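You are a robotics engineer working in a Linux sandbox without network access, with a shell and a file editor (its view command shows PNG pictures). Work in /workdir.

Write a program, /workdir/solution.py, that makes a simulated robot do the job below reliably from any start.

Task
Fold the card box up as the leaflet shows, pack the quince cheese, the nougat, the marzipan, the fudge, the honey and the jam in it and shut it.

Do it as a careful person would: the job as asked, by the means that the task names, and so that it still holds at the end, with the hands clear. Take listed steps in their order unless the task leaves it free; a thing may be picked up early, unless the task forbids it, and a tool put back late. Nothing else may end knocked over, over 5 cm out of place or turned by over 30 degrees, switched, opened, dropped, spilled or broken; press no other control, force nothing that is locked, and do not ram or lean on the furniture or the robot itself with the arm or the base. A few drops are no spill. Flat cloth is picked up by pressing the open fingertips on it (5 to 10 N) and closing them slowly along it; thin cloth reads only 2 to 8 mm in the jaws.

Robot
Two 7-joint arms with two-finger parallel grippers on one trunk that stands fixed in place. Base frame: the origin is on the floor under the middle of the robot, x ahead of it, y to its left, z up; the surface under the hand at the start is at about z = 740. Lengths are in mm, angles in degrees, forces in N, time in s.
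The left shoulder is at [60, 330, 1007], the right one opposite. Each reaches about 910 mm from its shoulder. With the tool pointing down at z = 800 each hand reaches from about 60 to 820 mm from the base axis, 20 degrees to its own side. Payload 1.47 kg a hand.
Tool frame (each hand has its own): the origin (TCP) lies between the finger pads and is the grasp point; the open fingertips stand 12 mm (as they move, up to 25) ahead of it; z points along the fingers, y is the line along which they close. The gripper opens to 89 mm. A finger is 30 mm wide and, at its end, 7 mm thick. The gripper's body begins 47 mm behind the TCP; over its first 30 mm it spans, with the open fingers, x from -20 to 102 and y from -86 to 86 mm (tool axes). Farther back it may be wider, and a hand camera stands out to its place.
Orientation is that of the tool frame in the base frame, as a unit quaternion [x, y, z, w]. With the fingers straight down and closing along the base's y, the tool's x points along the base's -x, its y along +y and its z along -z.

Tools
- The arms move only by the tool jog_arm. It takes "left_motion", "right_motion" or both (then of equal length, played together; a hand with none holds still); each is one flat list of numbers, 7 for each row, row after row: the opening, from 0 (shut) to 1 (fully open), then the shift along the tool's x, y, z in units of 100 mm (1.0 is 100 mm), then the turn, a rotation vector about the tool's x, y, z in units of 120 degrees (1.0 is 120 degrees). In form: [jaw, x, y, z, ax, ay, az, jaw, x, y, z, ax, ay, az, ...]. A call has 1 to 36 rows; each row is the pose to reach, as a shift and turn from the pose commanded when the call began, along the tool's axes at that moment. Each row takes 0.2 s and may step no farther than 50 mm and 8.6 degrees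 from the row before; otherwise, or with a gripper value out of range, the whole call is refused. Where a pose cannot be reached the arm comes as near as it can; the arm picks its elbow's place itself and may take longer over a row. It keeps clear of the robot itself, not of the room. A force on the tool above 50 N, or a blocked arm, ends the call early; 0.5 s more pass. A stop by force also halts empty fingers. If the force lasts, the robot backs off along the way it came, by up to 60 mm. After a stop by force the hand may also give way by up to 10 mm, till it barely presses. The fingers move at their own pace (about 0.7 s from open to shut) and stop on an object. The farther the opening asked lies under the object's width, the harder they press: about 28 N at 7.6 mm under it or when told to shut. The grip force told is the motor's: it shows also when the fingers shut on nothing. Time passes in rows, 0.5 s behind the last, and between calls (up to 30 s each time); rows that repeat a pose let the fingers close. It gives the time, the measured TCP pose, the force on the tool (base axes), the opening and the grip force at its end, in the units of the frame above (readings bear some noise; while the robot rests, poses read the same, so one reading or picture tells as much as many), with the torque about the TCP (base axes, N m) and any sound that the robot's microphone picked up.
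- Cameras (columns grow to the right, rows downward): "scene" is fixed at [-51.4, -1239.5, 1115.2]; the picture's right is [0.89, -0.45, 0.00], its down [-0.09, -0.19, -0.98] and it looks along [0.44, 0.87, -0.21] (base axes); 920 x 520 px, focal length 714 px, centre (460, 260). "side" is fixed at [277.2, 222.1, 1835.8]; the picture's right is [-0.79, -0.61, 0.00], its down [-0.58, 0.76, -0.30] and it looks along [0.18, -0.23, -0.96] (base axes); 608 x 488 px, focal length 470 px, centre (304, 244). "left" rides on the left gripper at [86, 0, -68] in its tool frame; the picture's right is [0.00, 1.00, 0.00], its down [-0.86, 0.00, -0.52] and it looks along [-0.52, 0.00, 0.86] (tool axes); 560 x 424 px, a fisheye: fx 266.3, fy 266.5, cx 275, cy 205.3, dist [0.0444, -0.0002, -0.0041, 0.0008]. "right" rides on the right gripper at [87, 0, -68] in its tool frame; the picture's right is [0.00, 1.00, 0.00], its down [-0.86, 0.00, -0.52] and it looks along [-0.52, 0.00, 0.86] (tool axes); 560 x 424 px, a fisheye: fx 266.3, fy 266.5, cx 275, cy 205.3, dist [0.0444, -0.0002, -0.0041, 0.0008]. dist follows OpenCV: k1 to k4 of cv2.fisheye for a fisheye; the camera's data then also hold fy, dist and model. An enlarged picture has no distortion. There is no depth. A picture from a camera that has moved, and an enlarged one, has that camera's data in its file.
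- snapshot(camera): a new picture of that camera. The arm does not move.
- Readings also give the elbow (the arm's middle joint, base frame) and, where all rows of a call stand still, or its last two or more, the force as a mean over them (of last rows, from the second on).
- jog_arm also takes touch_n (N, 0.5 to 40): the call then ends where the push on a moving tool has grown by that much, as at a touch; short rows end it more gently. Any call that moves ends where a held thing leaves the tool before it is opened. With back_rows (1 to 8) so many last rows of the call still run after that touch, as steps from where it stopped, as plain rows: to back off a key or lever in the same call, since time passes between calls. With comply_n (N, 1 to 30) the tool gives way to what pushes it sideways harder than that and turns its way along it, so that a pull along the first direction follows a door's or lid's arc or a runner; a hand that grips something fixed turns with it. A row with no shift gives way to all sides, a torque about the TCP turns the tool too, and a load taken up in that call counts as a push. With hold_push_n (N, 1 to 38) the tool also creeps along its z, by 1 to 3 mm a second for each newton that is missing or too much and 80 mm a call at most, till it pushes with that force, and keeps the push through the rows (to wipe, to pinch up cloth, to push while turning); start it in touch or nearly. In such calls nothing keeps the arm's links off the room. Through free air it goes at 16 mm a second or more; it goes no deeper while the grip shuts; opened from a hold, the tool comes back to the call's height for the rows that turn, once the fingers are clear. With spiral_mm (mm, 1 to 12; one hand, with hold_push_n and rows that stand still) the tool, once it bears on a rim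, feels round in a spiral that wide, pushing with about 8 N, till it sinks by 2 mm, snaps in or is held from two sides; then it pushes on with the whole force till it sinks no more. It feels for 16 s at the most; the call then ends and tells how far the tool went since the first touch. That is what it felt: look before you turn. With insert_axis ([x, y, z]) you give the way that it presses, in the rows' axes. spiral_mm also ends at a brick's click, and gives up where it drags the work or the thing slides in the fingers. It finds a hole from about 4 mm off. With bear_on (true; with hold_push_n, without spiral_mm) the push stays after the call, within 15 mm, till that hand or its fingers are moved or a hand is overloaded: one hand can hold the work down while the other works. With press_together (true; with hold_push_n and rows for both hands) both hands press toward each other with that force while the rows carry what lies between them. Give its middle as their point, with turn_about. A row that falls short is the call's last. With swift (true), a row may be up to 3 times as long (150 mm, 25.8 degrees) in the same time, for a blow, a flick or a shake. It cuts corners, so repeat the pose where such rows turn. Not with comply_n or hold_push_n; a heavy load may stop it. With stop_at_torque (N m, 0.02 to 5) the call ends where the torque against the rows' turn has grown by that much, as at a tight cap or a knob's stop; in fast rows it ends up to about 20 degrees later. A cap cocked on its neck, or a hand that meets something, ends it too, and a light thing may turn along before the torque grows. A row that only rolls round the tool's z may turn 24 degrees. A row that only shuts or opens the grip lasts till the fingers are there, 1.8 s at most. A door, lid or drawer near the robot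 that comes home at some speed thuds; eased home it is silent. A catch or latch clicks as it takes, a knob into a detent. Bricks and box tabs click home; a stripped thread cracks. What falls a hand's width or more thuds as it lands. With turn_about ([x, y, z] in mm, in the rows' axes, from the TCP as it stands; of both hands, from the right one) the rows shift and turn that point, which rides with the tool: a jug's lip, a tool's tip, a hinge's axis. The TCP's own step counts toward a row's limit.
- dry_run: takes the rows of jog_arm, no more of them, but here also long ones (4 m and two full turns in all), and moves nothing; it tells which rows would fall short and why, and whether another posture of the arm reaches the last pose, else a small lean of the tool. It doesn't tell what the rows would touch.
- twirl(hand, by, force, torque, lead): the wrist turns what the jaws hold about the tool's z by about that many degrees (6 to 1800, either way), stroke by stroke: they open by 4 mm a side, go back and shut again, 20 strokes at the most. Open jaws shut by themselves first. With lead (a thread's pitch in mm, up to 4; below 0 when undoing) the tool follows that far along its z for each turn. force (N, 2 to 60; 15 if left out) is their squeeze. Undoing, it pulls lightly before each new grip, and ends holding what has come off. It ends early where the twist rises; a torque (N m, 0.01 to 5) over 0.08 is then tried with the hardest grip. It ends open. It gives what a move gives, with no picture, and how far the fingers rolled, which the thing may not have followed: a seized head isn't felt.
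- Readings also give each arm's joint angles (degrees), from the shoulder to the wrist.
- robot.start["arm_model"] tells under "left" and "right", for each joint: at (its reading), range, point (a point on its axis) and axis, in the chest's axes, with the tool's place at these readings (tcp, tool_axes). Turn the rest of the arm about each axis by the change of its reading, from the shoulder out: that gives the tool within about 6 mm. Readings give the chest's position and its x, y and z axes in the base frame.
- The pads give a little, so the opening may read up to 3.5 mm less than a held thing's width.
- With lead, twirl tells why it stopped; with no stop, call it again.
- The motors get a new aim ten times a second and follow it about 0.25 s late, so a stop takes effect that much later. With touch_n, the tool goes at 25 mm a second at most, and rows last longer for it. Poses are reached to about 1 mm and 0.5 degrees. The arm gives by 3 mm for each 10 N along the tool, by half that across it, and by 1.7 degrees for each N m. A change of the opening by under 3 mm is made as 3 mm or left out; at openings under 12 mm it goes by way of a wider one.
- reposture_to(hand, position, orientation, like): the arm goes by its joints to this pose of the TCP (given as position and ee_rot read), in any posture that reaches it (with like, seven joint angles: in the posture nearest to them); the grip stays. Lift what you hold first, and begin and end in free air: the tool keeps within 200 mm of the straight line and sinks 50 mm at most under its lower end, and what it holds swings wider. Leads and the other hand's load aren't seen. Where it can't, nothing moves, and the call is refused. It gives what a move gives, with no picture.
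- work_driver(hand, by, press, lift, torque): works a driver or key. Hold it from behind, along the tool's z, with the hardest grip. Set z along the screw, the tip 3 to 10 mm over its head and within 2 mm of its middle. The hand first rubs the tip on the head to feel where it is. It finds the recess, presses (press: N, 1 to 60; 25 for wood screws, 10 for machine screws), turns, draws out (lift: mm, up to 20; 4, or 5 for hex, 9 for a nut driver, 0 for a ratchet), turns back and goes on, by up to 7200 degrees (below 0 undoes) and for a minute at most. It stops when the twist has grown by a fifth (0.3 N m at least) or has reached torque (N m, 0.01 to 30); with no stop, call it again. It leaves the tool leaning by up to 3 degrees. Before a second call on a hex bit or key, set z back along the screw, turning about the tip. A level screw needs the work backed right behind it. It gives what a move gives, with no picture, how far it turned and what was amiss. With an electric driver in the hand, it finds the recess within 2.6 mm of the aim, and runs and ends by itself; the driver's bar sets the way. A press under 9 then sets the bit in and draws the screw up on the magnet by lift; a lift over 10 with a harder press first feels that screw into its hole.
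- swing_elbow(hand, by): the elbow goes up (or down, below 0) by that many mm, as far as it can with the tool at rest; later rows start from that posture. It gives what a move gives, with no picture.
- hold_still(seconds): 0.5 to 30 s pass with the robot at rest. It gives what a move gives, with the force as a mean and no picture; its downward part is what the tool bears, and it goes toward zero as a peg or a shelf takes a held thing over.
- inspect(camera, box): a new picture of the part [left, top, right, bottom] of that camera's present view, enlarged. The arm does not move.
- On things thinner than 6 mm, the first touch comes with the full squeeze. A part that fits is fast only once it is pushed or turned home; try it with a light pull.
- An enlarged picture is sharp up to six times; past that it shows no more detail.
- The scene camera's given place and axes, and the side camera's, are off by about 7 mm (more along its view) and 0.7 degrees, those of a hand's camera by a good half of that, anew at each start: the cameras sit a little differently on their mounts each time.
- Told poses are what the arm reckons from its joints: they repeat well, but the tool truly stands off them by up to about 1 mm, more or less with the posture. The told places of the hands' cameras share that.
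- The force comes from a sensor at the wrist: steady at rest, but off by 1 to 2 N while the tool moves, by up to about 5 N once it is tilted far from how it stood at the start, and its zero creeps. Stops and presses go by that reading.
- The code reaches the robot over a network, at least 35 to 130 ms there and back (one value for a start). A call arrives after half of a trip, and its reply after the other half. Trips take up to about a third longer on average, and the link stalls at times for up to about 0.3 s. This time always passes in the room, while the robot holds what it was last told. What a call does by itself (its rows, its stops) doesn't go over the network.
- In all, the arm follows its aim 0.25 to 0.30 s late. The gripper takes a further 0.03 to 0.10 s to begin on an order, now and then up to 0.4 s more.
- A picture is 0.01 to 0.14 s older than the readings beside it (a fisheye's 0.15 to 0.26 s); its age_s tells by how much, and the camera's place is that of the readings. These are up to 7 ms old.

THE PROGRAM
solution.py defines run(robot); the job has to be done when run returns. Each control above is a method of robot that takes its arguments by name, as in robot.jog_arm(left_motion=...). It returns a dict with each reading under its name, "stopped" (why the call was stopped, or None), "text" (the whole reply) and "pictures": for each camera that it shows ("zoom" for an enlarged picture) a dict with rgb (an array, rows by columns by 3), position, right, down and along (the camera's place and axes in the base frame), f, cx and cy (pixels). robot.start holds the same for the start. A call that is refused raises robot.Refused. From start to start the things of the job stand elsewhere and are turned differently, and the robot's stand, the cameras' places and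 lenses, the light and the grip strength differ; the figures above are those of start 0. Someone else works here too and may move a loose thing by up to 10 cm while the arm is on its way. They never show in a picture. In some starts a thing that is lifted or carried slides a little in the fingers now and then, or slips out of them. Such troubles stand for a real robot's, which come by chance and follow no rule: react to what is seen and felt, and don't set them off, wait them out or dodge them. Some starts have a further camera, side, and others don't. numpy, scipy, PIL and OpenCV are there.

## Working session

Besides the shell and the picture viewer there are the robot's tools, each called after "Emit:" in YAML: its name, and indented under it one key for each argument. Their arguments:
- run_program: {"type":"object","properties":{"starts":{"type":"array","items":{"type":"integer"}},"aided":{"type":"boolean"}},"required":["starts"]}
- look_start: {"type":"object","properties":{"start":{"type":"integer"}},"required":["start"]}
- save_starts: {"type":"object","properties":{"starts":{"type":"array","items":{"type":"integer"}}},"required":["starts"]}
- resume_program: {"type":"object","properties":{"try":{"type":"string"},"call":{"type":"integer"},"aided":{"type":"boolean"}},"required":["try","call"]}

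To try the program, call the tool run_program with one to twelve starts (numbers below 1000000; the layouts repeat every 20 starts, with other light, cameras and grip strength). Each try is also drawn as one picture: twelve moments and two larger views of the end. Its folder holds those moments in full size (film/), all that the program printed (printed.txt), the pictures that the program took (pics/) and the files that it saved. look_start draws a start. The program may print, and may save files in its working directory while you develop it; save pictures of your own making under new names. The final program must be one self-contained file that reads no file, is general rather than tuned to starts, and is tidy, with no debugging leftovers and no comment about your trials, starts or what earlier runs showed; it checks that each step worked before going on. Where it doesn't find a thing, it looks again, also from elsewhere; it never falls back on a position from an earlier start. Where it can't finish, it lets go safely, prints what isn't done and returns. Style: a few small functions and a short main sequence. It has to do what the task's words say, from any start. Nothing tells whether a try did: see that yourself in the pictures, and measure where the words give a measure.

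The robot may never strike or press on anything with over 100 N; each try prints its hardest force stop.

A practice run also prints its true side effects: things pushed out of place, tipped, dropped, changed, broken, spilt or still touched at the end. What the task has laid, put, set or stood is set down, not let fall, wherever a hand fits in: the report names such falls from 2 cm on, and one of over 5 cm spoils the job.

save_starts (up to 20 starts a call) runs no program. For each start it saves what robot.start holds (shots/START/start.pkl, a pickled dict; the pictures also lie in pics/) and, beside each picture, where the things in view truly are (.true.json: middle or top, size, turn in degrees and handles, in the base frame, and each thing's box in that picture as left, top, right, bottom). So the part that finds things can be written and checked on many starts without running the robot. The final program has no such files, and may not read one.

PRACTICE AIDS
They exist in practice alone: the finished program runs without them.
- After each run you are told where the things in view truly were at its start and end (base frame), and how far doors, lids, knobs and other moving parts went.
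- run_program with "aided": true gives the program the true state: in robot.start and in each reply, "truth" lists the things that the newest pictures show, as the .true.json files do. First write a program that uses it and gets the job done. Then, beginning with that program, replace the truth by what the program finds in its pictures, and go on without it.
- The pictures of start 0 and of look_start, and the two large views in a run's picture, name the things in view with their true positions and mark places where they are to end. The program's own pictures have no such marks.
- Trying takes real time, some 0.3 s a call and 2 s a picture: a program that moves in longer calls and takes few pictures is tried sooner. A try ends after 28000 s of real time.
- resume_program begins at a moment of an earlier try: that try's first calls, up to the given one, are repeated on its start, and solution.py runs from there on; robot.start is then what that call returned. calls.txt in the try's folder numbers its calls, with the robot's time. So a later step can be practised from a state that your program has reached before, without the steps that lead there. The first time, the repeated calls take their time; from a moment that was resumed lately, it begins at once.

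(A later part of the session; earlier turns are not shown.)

View /workdir/tmp/all_side.png

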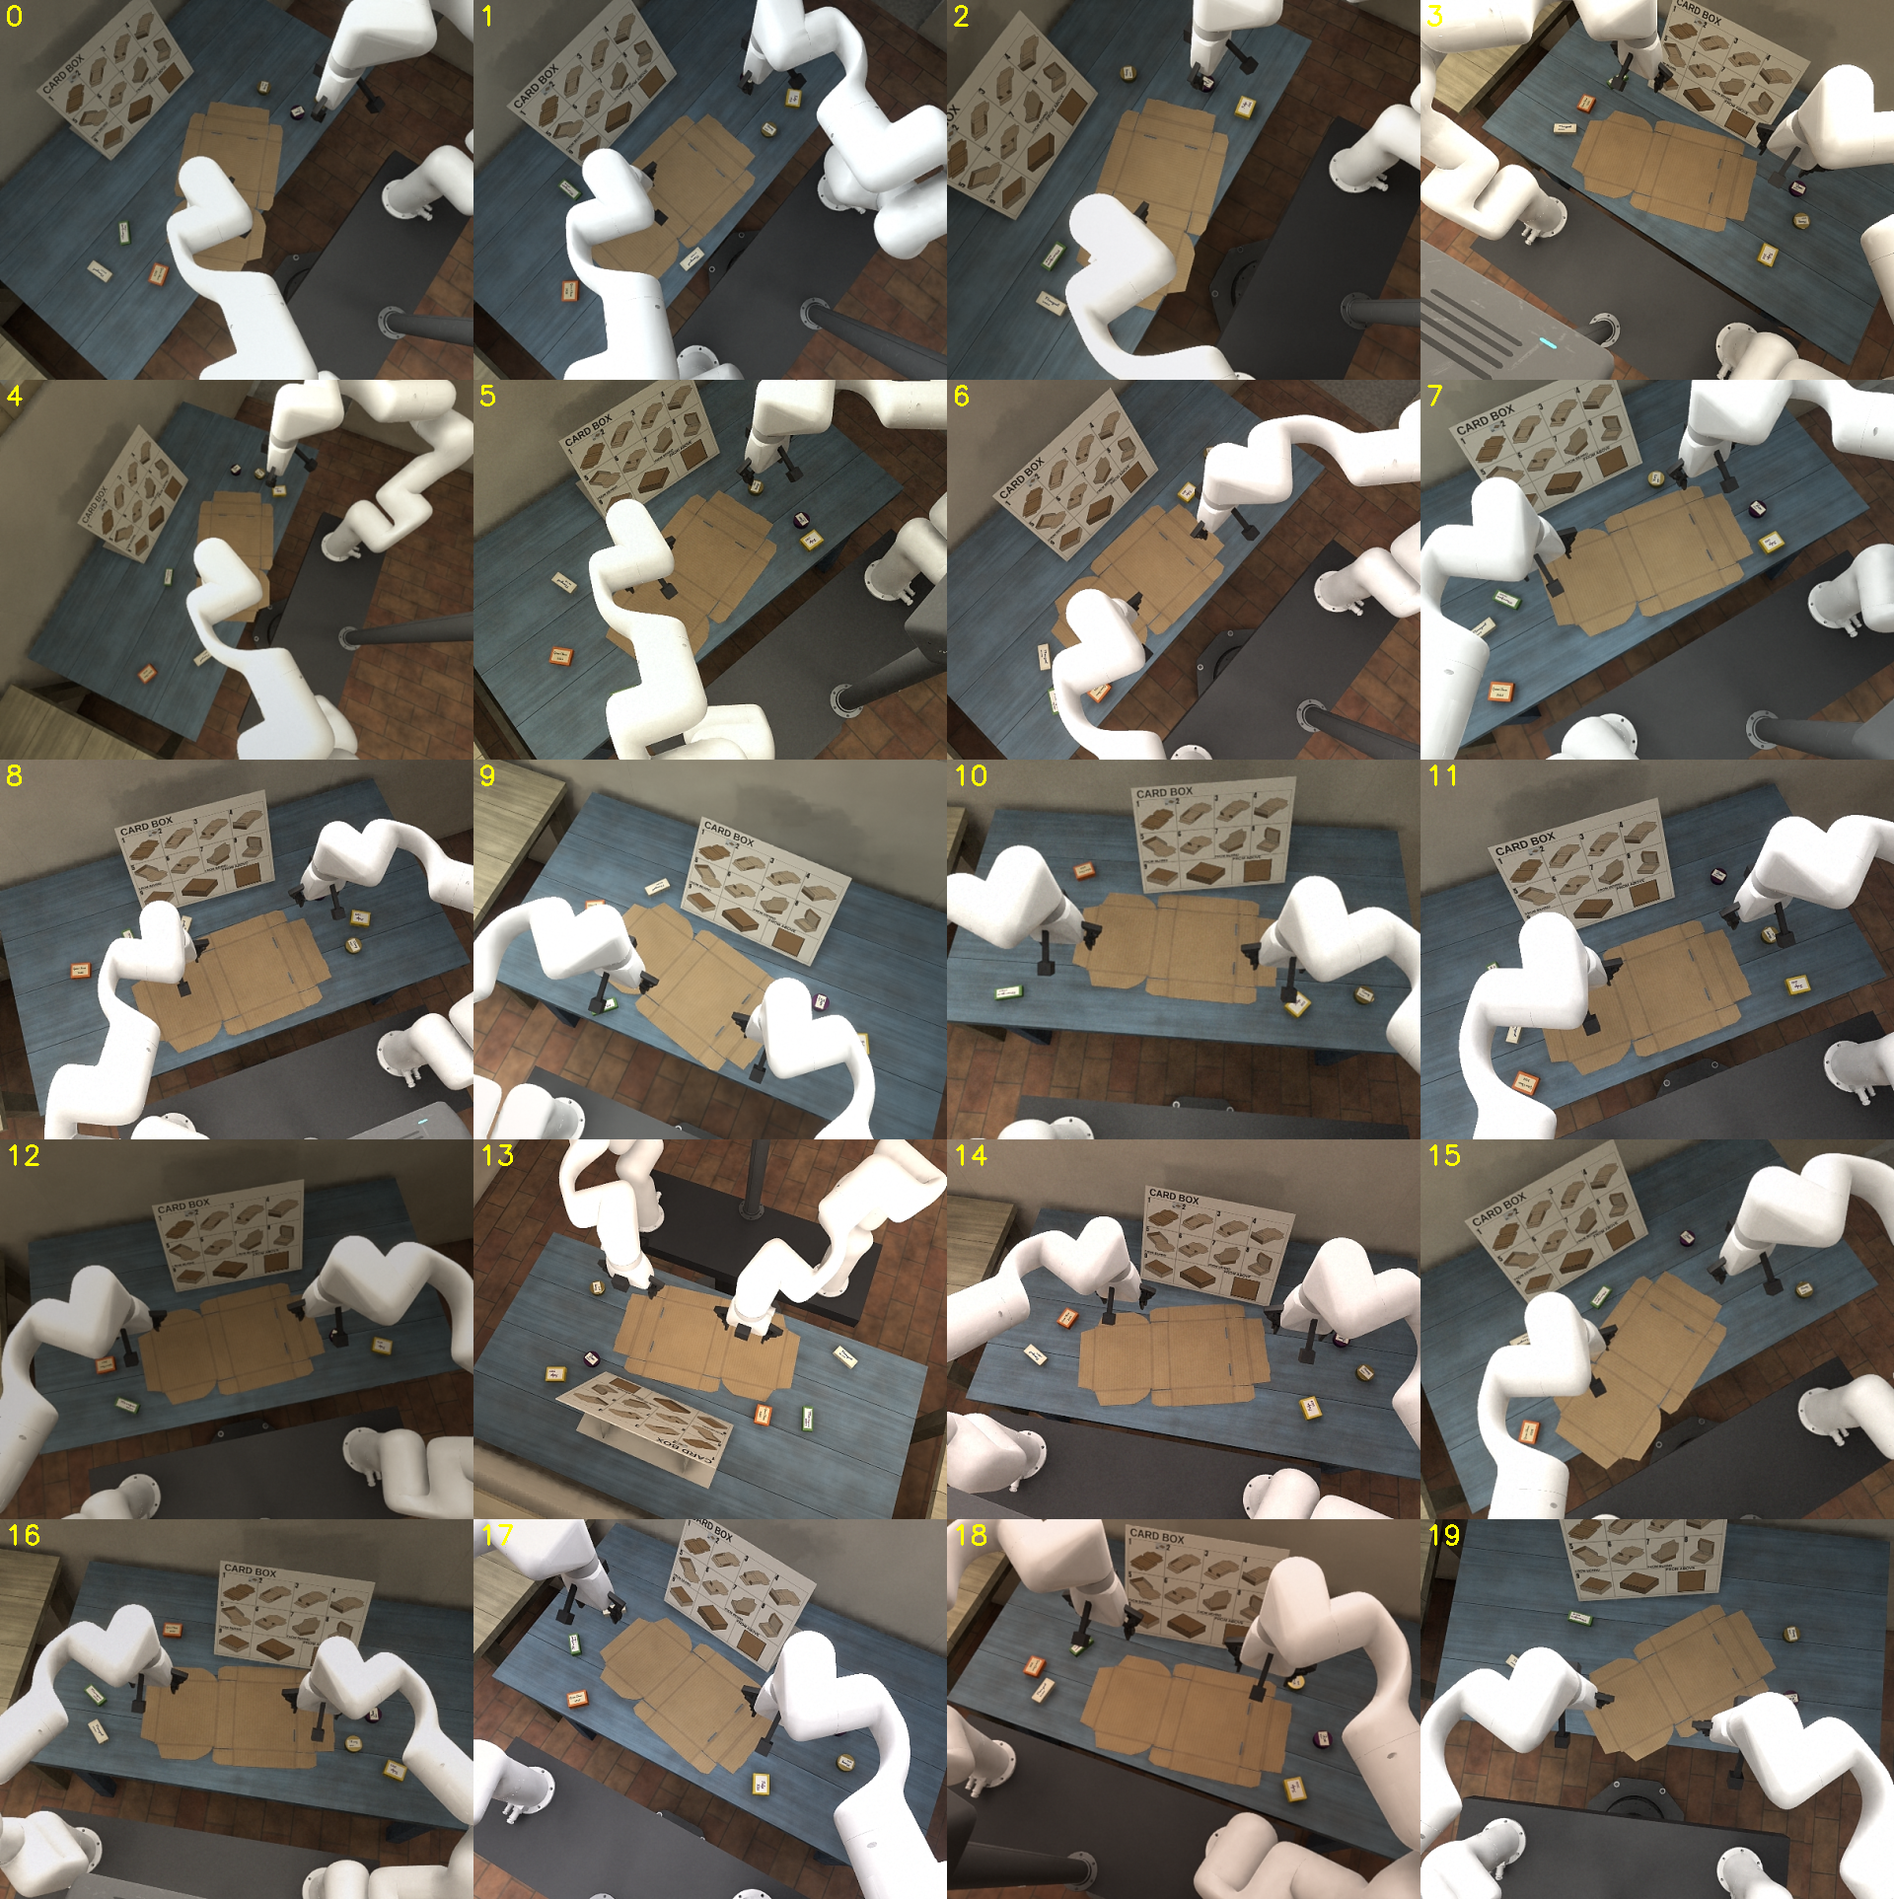

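View /workdir/tmp/all_scene.png

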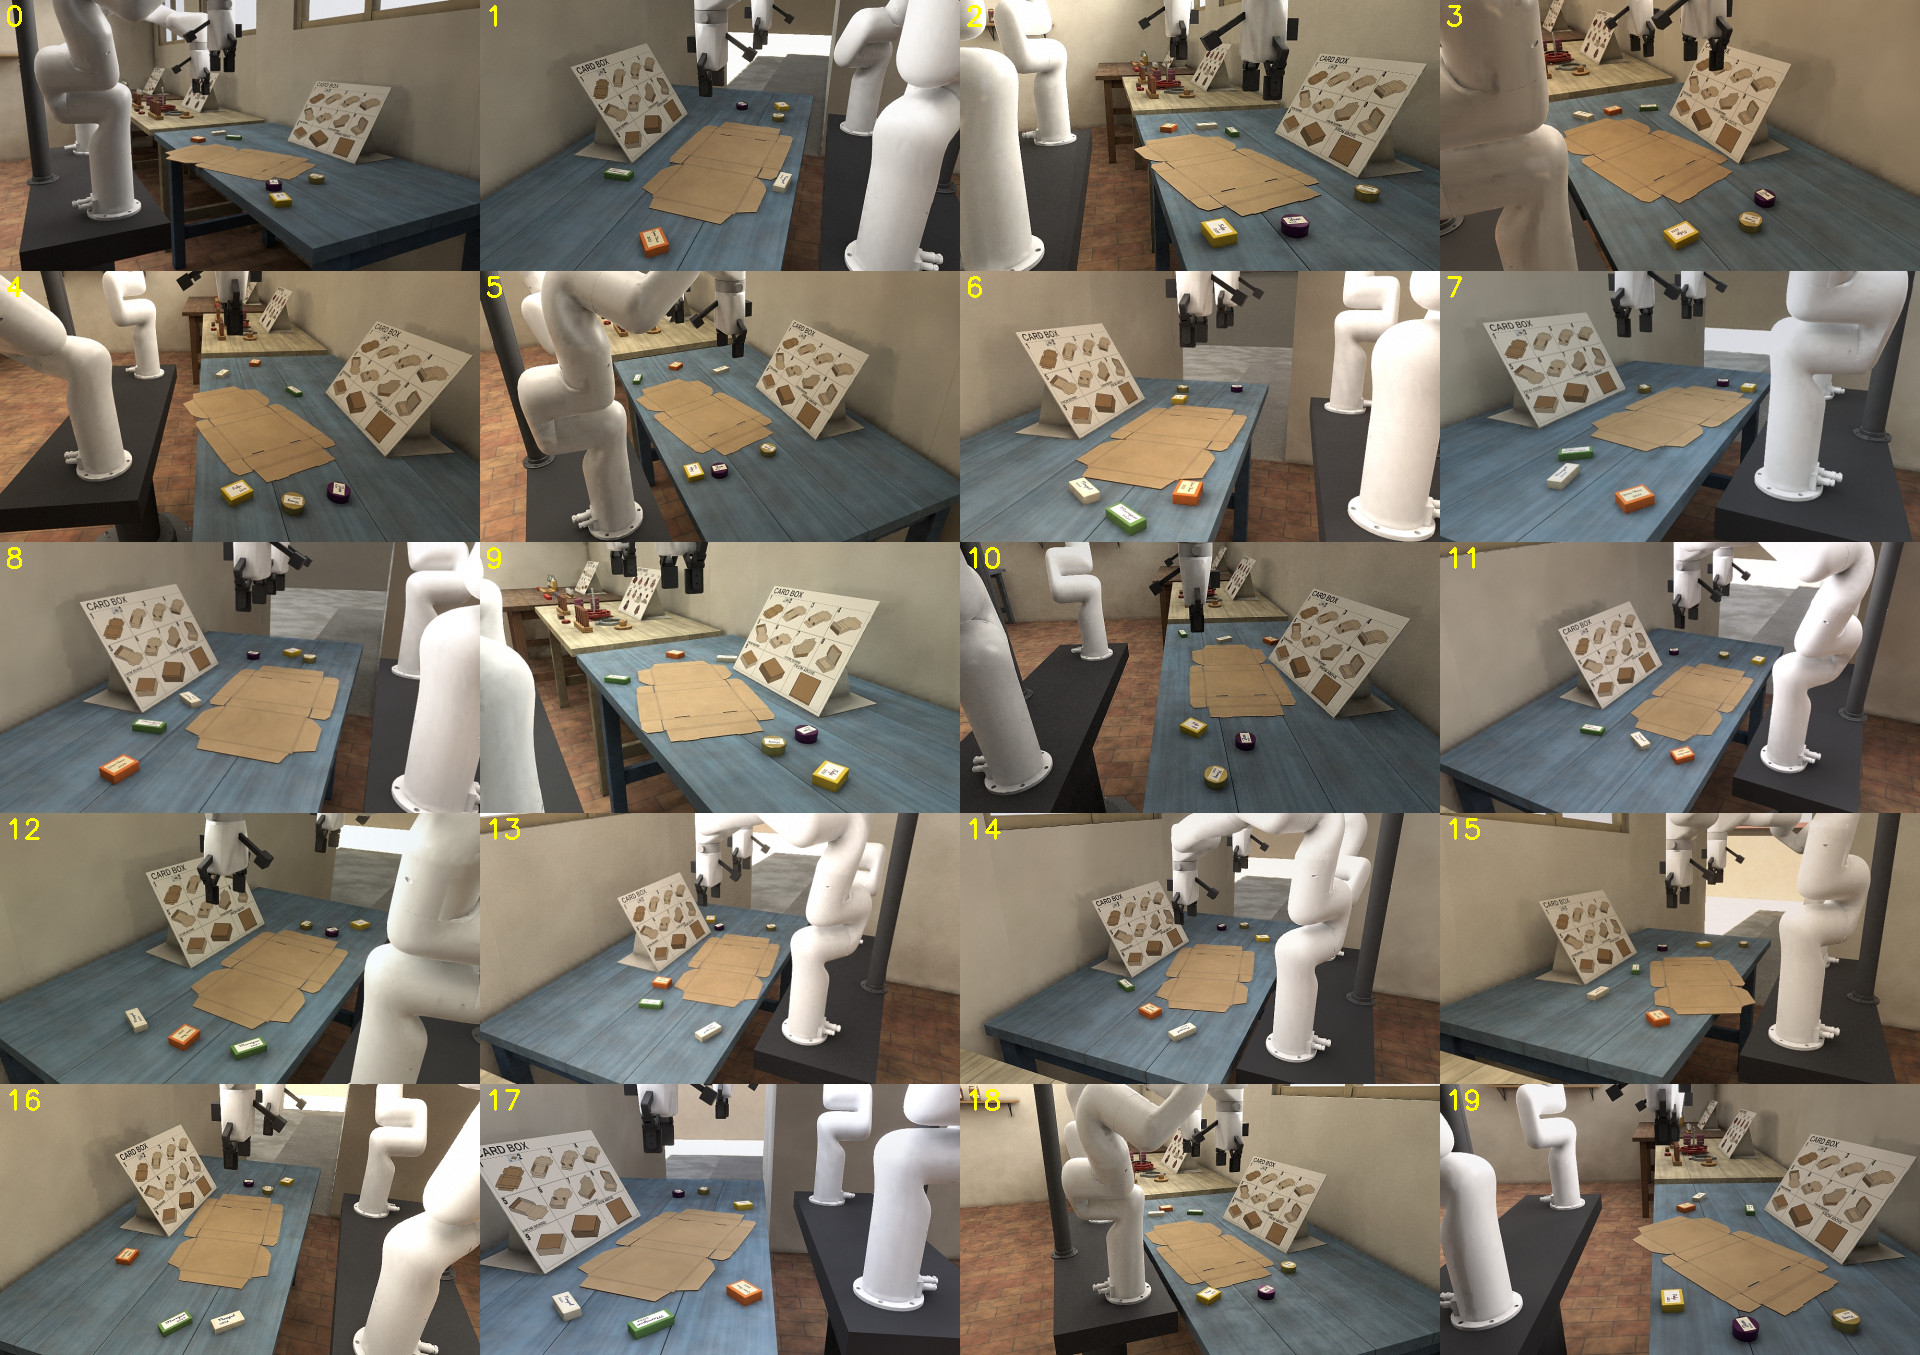

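View /workdir/tmp/all_right.png

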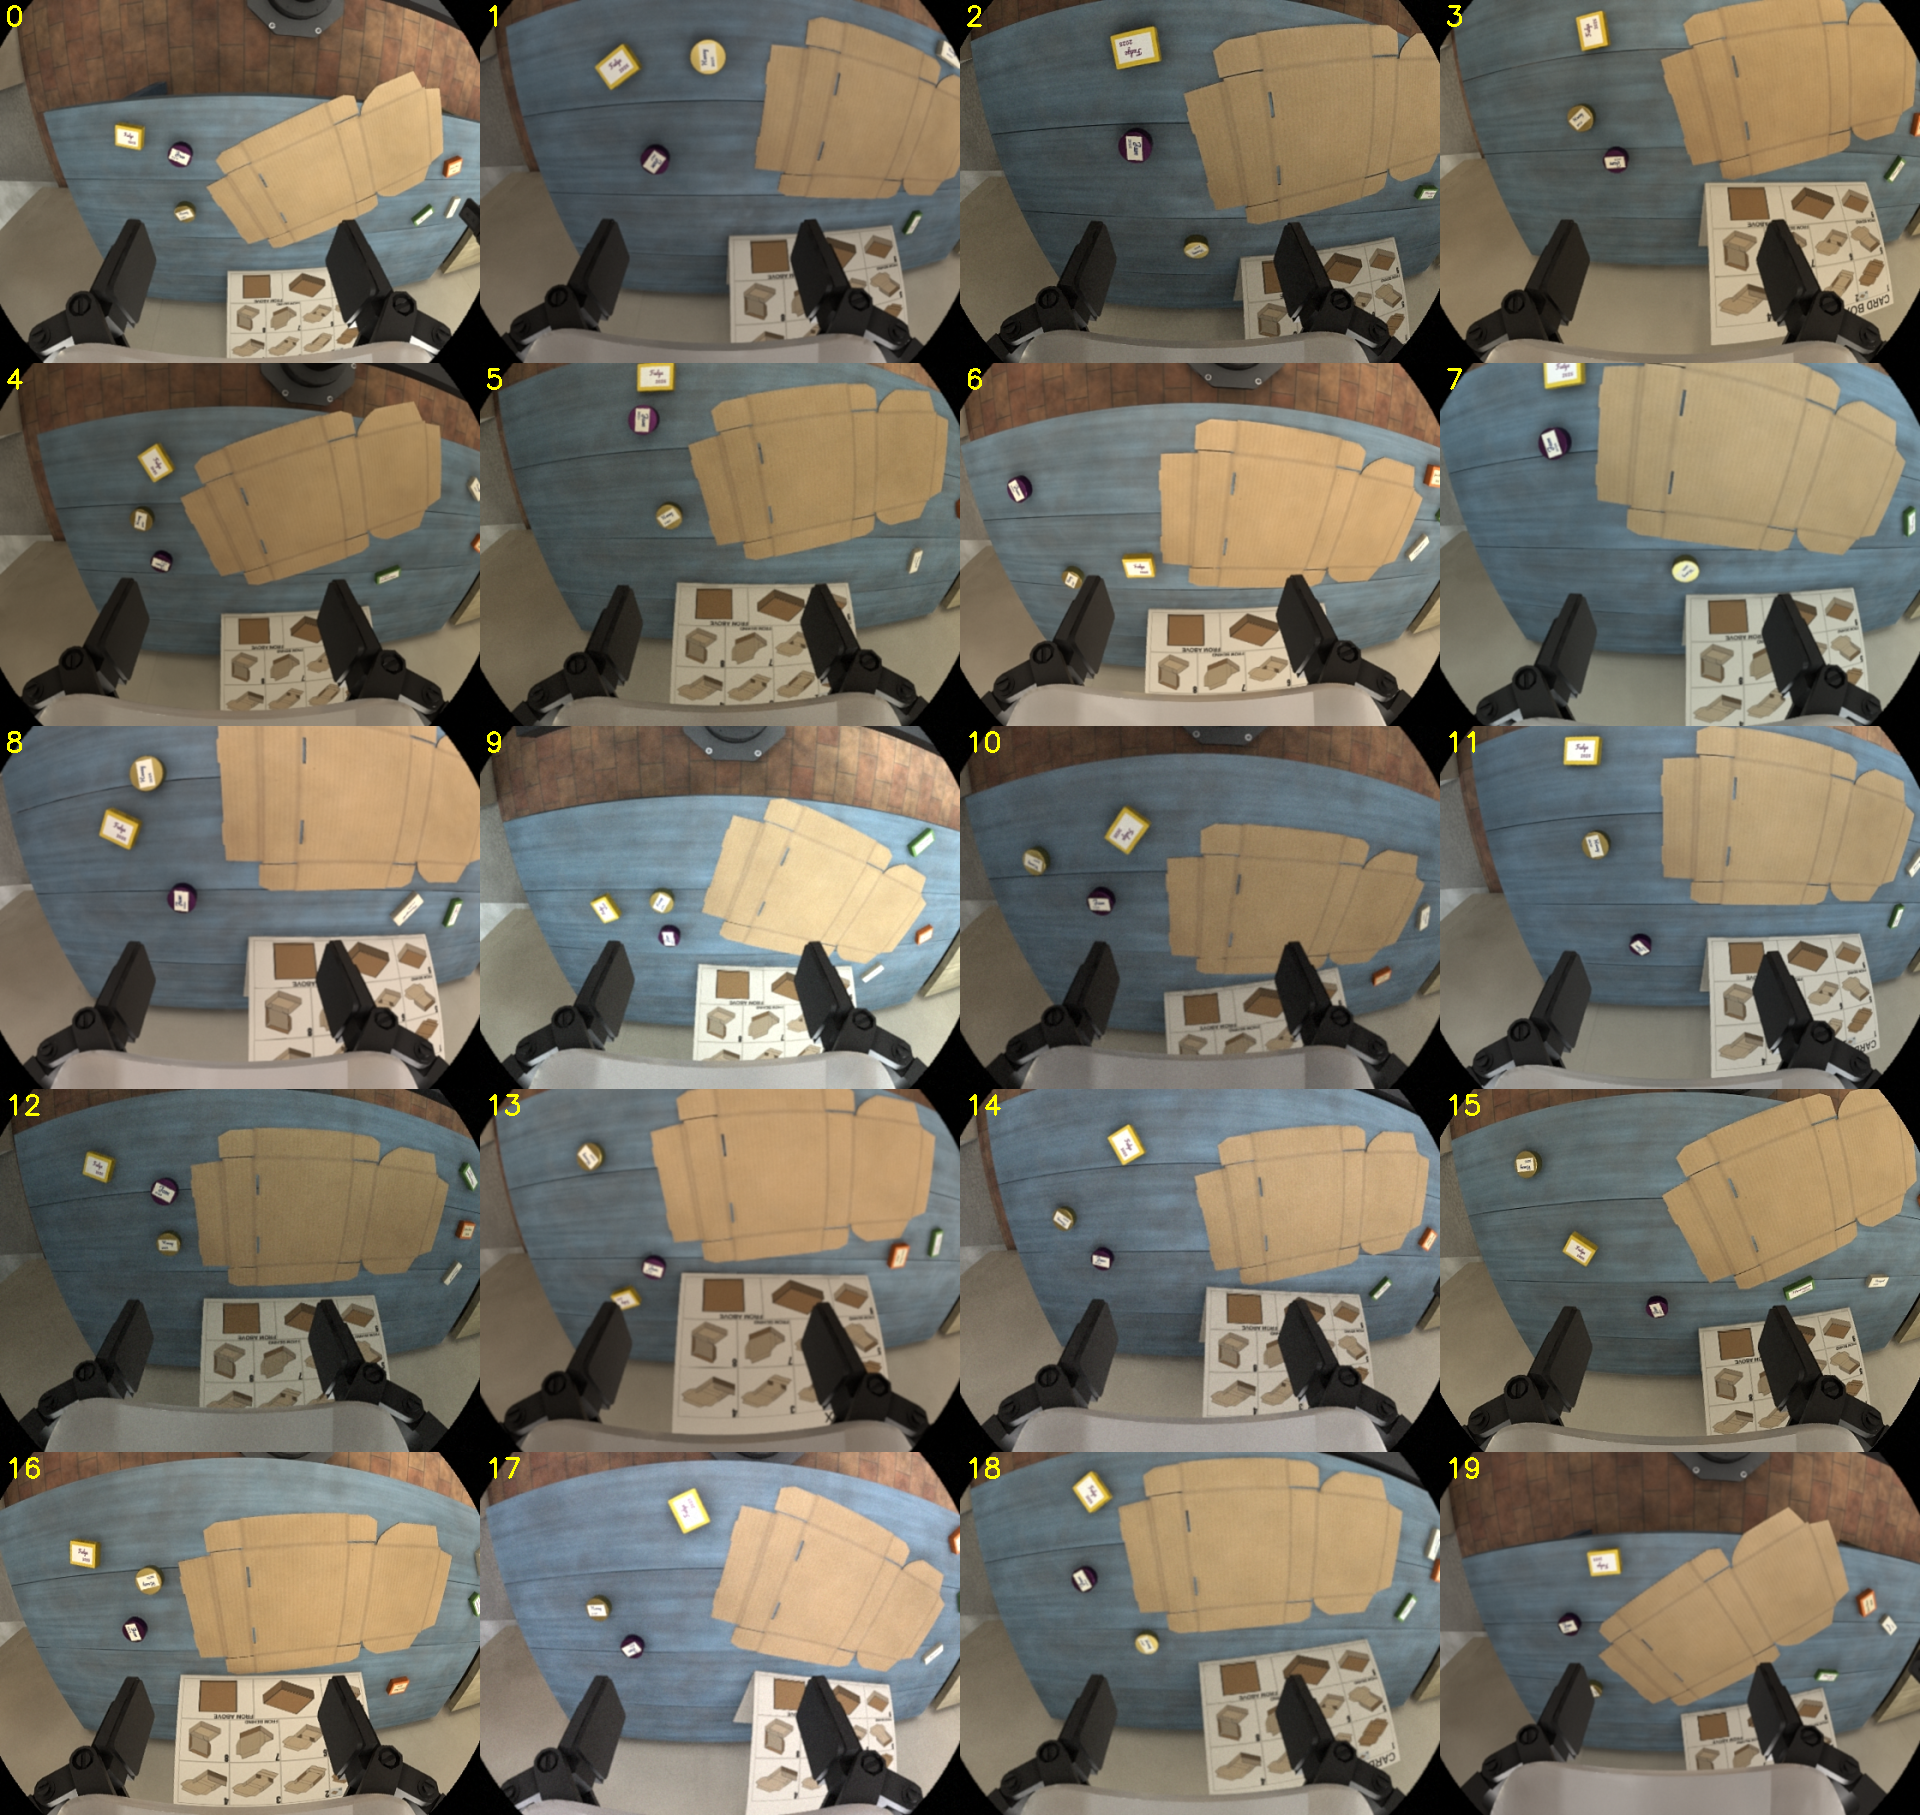

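View /workdir/tmp/all_left.png

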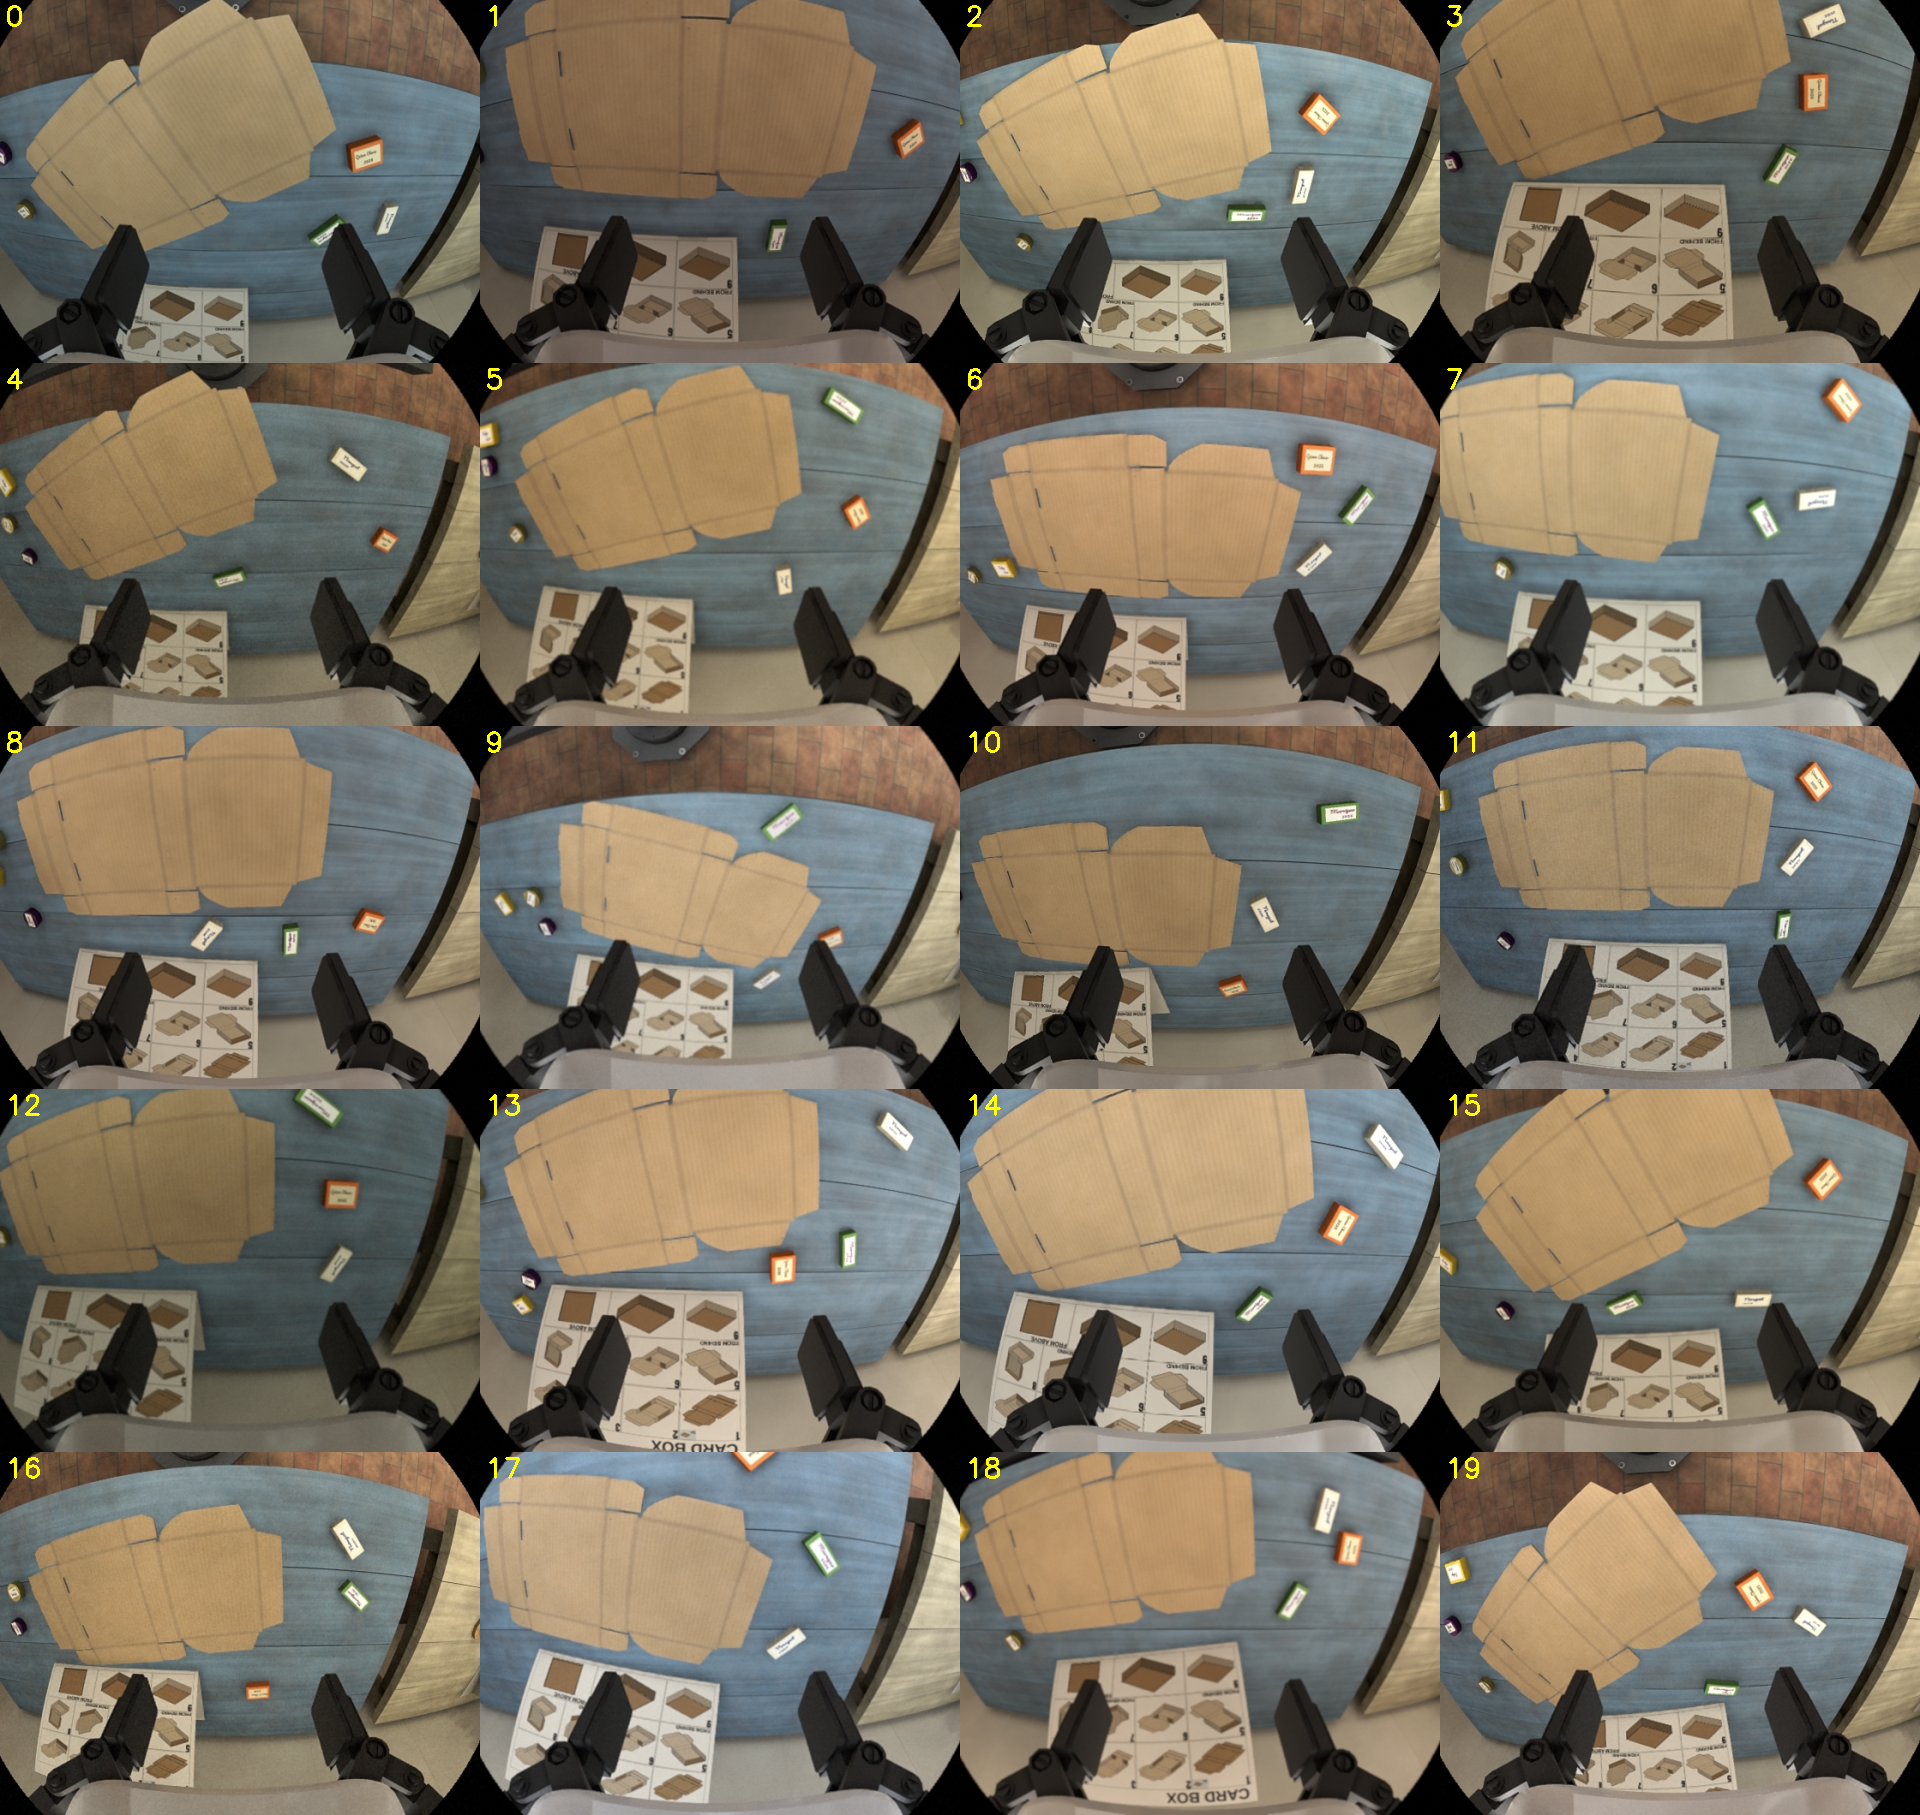

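```bash
cd /workdir; cat > solution.py <<'EOF'
import numpy as np, cv2, json
def run(robot):
    for t in robot.start.get('truth',[]): print(t)
    def sv(n,r): cv2.imwrite(n+'.png', r['pictures']['zoom']['rgb'][:,:,::-1])
    r=robot.inspect(camera='side',box=[225,10,455,185]); print(r['text']); sv('leaf_all',r)
    k=0
    for y in (25,70,115):
        for x in (235,335):
            r=robot.inspect(camera='side',box=[x,y,x+115,y+65]); sv(f'leaf_{k}',r); k+=1
    r=robot.inspect(camera='side',box=[150,160,440,330]); sv('blank',r)
EOF
```

```text
(no output)
```

Emit:
run_program:
  starts: [10]
  aided: true

```text
start 10: the program ran to its end; ended at 1 s after 8 calls; force stops 0; side effects: none; picture: runs/002_start10/film.png
truly, at the start (base frame, mm): card box middle [588.0, 40.0, 741.0], turned -1.0 degrees; quince cheese middle [803.0, 413.0, 750.0], turned 116.0 degrees; card box inside top [588.0, 41.0, 743.0], turned -1.0 degrees; nougat middle [600.0, 450.0, 749.0], turned -59.0 degrees; marzipan middle [413.0, 550.0, 749.0], turned 13.0 degrees; fudge middle [434.0, -211.0, 750.0], turned -40.0 degrees; honey middle [472.0, -385.0, 751.0], turned -117.0 degrees; jam middle [553.0, -275.0, 751.0], turned 88.0 degrees; card box left front ear middle [453.0, -75.0, 741.0], turned to -0.0 degrees (shut 90.0, open 0.0); card box left lid wing middle [472.0, 275.0, 741.0], turned to 0.0 degrees (shut 90.0, open 0.0); card box wall top middle [585.0, -107.0, 741.0], turned to -0.0 degrees (shut 90.0, open 0.0); card box inner wall middle [584.0, -135.0, 741.0], turned to -0.0 degrees (shut 90.0, open 0.0); card box front wall middle [585.0, -78.0, 741.0], turned to -0.0 degrees (shut 90.0, open 0.0); card box left side middle [456.0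, 43.0, 741.0], turned to 0.0 degrees (shut 90.0, open 0.0); card box lid flap middle [597.0, 376.0, 741.0], turned to 0.0 degrees (shut 90.0, open 0.0); card box lid middle [594.0, 269.0, 741.0], turned to 0.0 degrees (shut 90.0, open 0.0)
truly, at the end (base frame, mm): card box middle [588.0, 40.0, 741.0], turned -1.0 degrees; quince cheese middle [803.0, 413.0, 750.0], turned 116.0 degrees; card box inside top [588.0, 41.0, 743.0], turned -1.0 degrees; nougat middle [600.0, 450.0, 749.0], turned -59.0 degrees; marzipan middle [413.0, 550.0, 749.0], turned 13.0 degrees; fudge middle [434.0, -211.0, 750.0], turned -40.0 degrees; honey middle [472.0, -385.0, 751.0], turned -117.0 degrees; jam middle [553.0, -275.0, 751.0], turned 88.0 degrees; card box left front ear middle [453.0, -75.0, 741.0], turned to -0.0 degrees (shut 90.0, open 0.0); card box left lid wing middle [472.0, 275.0, 741.0], turned to 0.0 degrees (shut 90.0, open 0.0); card box wall top middle [585.0, -107.0, 741.0], turned to -0.0 degrees (shut 90.0, open 0.0); card box inner wall middle [584.0, -135.0, 741.0], turned to -0.0 degrees (shut 90.0, open 0.0); card box front wall middle [585.0, -78.0, 741.0], turned to -0.0 degrees (shut 90.0, open 0.0); card box left side middle [456.0, 43.0, 741.0], turned to 0.0 degrees (shut 90.0, open 0.0); card box lid flap middle [597.0, 376.0, 741.0], turned to 0.0 degrees (shut 90.0, open 0.0); card box lid middle [594.0, 269.0, 741.0], turned to 0.0 degrees (shut 90.0, open 0.0)
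truly, parts that move: card box left front ear turns from 90 (shut) to 0 (open) degrees: -0 at the start, -0 to -0 on the way, -0 at the end; card box left lid wing turns from 90 (shut) to 0 (open) degrees: 0 at the start, 0 to 0 on the way, 0 at the end; card box wall top turns from 90 (shut) to 0 (open) degrees: -0 at the start, -0 to -0 on the way, -0 at the end; card box inner wall turns from 90 (shut) to 0 (open) degrees: -0 at the start, -0 to -0 on the way, -0 at the end; card box front wall turns from 90 (shut) to 0 (open) degrees: -0 at the start, -0 to -0 on the way, -0 at the end; card box left side turns from 90 (shut) to 0 (open) degrees: 0 at the start, 0 to 0 on the way, 0 at the end; card box lid flap turns from 90 (shut) to 0 (open) degrees: 0 at the start, 0 to 0 on the way, 0 at the end; card box lid turns from 90 (shut) to 0 (open) degrees: 0 at the start, 0 to 0 on the way, 0 at the end
.0, 413.0, 750.0], 'size': [56.0, 44.0, 20.0], 'yaw': 116.0, 'tilt': 0, 'foot_top_z': [740.0, 760.0]}
{'name': 'card box inside', 'top': [588.0, 41.0, 743.0], 'size': [186.0, 146.0], 'yaw': -1.0}
{'name': 'nougat', 'centre': [600.0, 450.0, 749.0], 'size': [30.0, 72.0, 18.0], 'yaw': -59.0, 'tilt': 0, 'foot_top_z': [740.0, 758.0]}
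{'name': 'marzipan', 'centre': [413.0, 550.0, 749.0], 'size': [30.0, 72.0, 18.0], 'yaw': 13.0, 'tilt': 0, 'foot_top_z': [740.0, 758.0]}
{'name': 'fudge', 'centre': [434.0, -211.0, 750.0], 'size': [56.0, 44.0, 20.0], 'yaw': -40.0, 'tilt': 0, 'foot_top_z': [740.0, 760.0]}
{'name': 'honey', 'centre': [472.0, -385.0, 751.0], 'size': [48.0, 48.0, 22.0], 'yaw': -117.0, 'tilt': 0, 'foot_top_z': [740.0, 762.0]}
{'name': 'jam', 'centre': [553.0, -275.0, 751.0], 'size': [48.0, 48.0, 22.0], 'yaw': 88.0, 'tilt': 0, 'foot_top_z': [740.0, 762.0]}
{'name': 'card box left front ear', 'centre': [453.0, -75.0, 741.0], 'handles': [[463.0, -97.0, 741.0]], 'moves': 'turns', 'axis': [-1.0, 0.03, 0.0], 'pivot': [453.0, -45.0, 741.0], 'now': -0.0, 'shut_open': [90.0, 0.0]}
{'name': 'card box left lid wing', 'centre': [472.0, 275.0, 741.0], 'handles': [[457.0, 287.0, 741.0]], 'moves': 'turns', 'axis': [0.03, 1.0, 0.0], 'pivot': [492.0, 271.0, 741.0], 'now': 0.0, 'shut_open': [90.0, 0.0]}
{'name': 'card box wall top', 'centre': [585.0, -107.0, 741.0], 'moves': 'turns', 'axis': [-1.0, 0.03, 0.0], 'pivot': [585.0, -103.0, 741.0], 'now': -0.0, 'shut_open': [90.0, 0.0]}
{'name': 'card box inner wall', 'centre': [584.0, -135.0, 741.0], 'handles': [[583.0, -152.0, 741.0]], 'moves': 'turns', 'axis': [-1.0, 0.03, 0.0], 'pivot': [584.0, -110.0, 741.0], 'now': -0.0, 'shut_open': [90.0, 0.0]}
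{'name': 'card box front wall', 'centre': [585.0, -78.0, 741.0], 'moves': 'turns', 'axis': [-1.0, 0.03, 0.0], 'pivot': [586.0, -52.0, 741.0], 'now': -0.0, 'shut_open': [90.0, 0.0]}
{'name': 'card box left side', 'centre': [456.0, 43.0, 741.0], 'moves': 'turns', 'axis': [0.03, 1.0, 0.0], 'pivot': [482.0, 42.0, 741.0], 'now': 0.0, 'shut_open': [90.0, 0.0]}
{'name': 'card box lid flap', 'centre': [597.0, 376.0, 741.0], 'handles': [[597.0, 390.0, 741.0]], 'moves': 'turns', 'axis': [1.0, -0.03, 0.0], 'pivot': [596.0, 355.0, 741.0], 'now': 0.0, 'shut_open': [90.0, 0.0]}
{'name': 'card box lid', 'centre': [594.0, 269.0, 741.0], 'moves': 'turns', 'axis': [1.0, -0.03, 0.0], 'pivot': [592.0, 182.0, 741.0], 'now': 0.0, 'shut_open': [90.0, 0.0]}
2.64 times; it has an f, cx and cy of its own
```

```bash
cd /workdir; ls -R runs/002_start10; python3 -c "
import cv2,numpy as np,glob
fs=sorted(glob.glob('runs/002_start10/**/leaf_[0-9].png',recursive=True))
ims=[cv2.imread(f) for f in fs]
print([i.shape for i in ims])
cv2.imwrite('tmp/leaf.png',np.vstack([np.hstack(ims[2*r:2*r+2]) for r in range(3)]))
"
```

```text
runs/002_start10:
blank.png
calls.txt
film
film.png
leaf_0.png
leaf_1.png
leaf_2.png
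leaf_3.png
leaf_4.png
leaf_5.png
leaf_all.png
pics
printed.txt
solution.py

runs/002_start10/film:
00_0s.png
01_0s.png
02_0s.png
03_0s.png
04_0s.png
05_0s.png
06_1s.png
07_1s.png
08_1s.png
09_1s.png
10_1s.png
11_1s.png

runs/002_start10/pics:
000_left.json
000_left.png
000_right.json
000_right.png
000_scene.json
000_scene.png
000_side.json
000_side.png
001_zoom.json
001_zoom.png
002_zoom.json
002_zoom.png
003_zoom.json
003_zoom.png
004_zoom.json
004_zoom.png
005_zoom.json
005_zoom.png
006_zoom.json
006_zoom.png
007_zoom.json
007_zoom.png
008_zoom.json
008_zoom.png
[(488, 608, 3), (488, 608, 3), (488, 608, 3), (488, 608, 3), (488, 608, 3), (488, 608, 3)]
```

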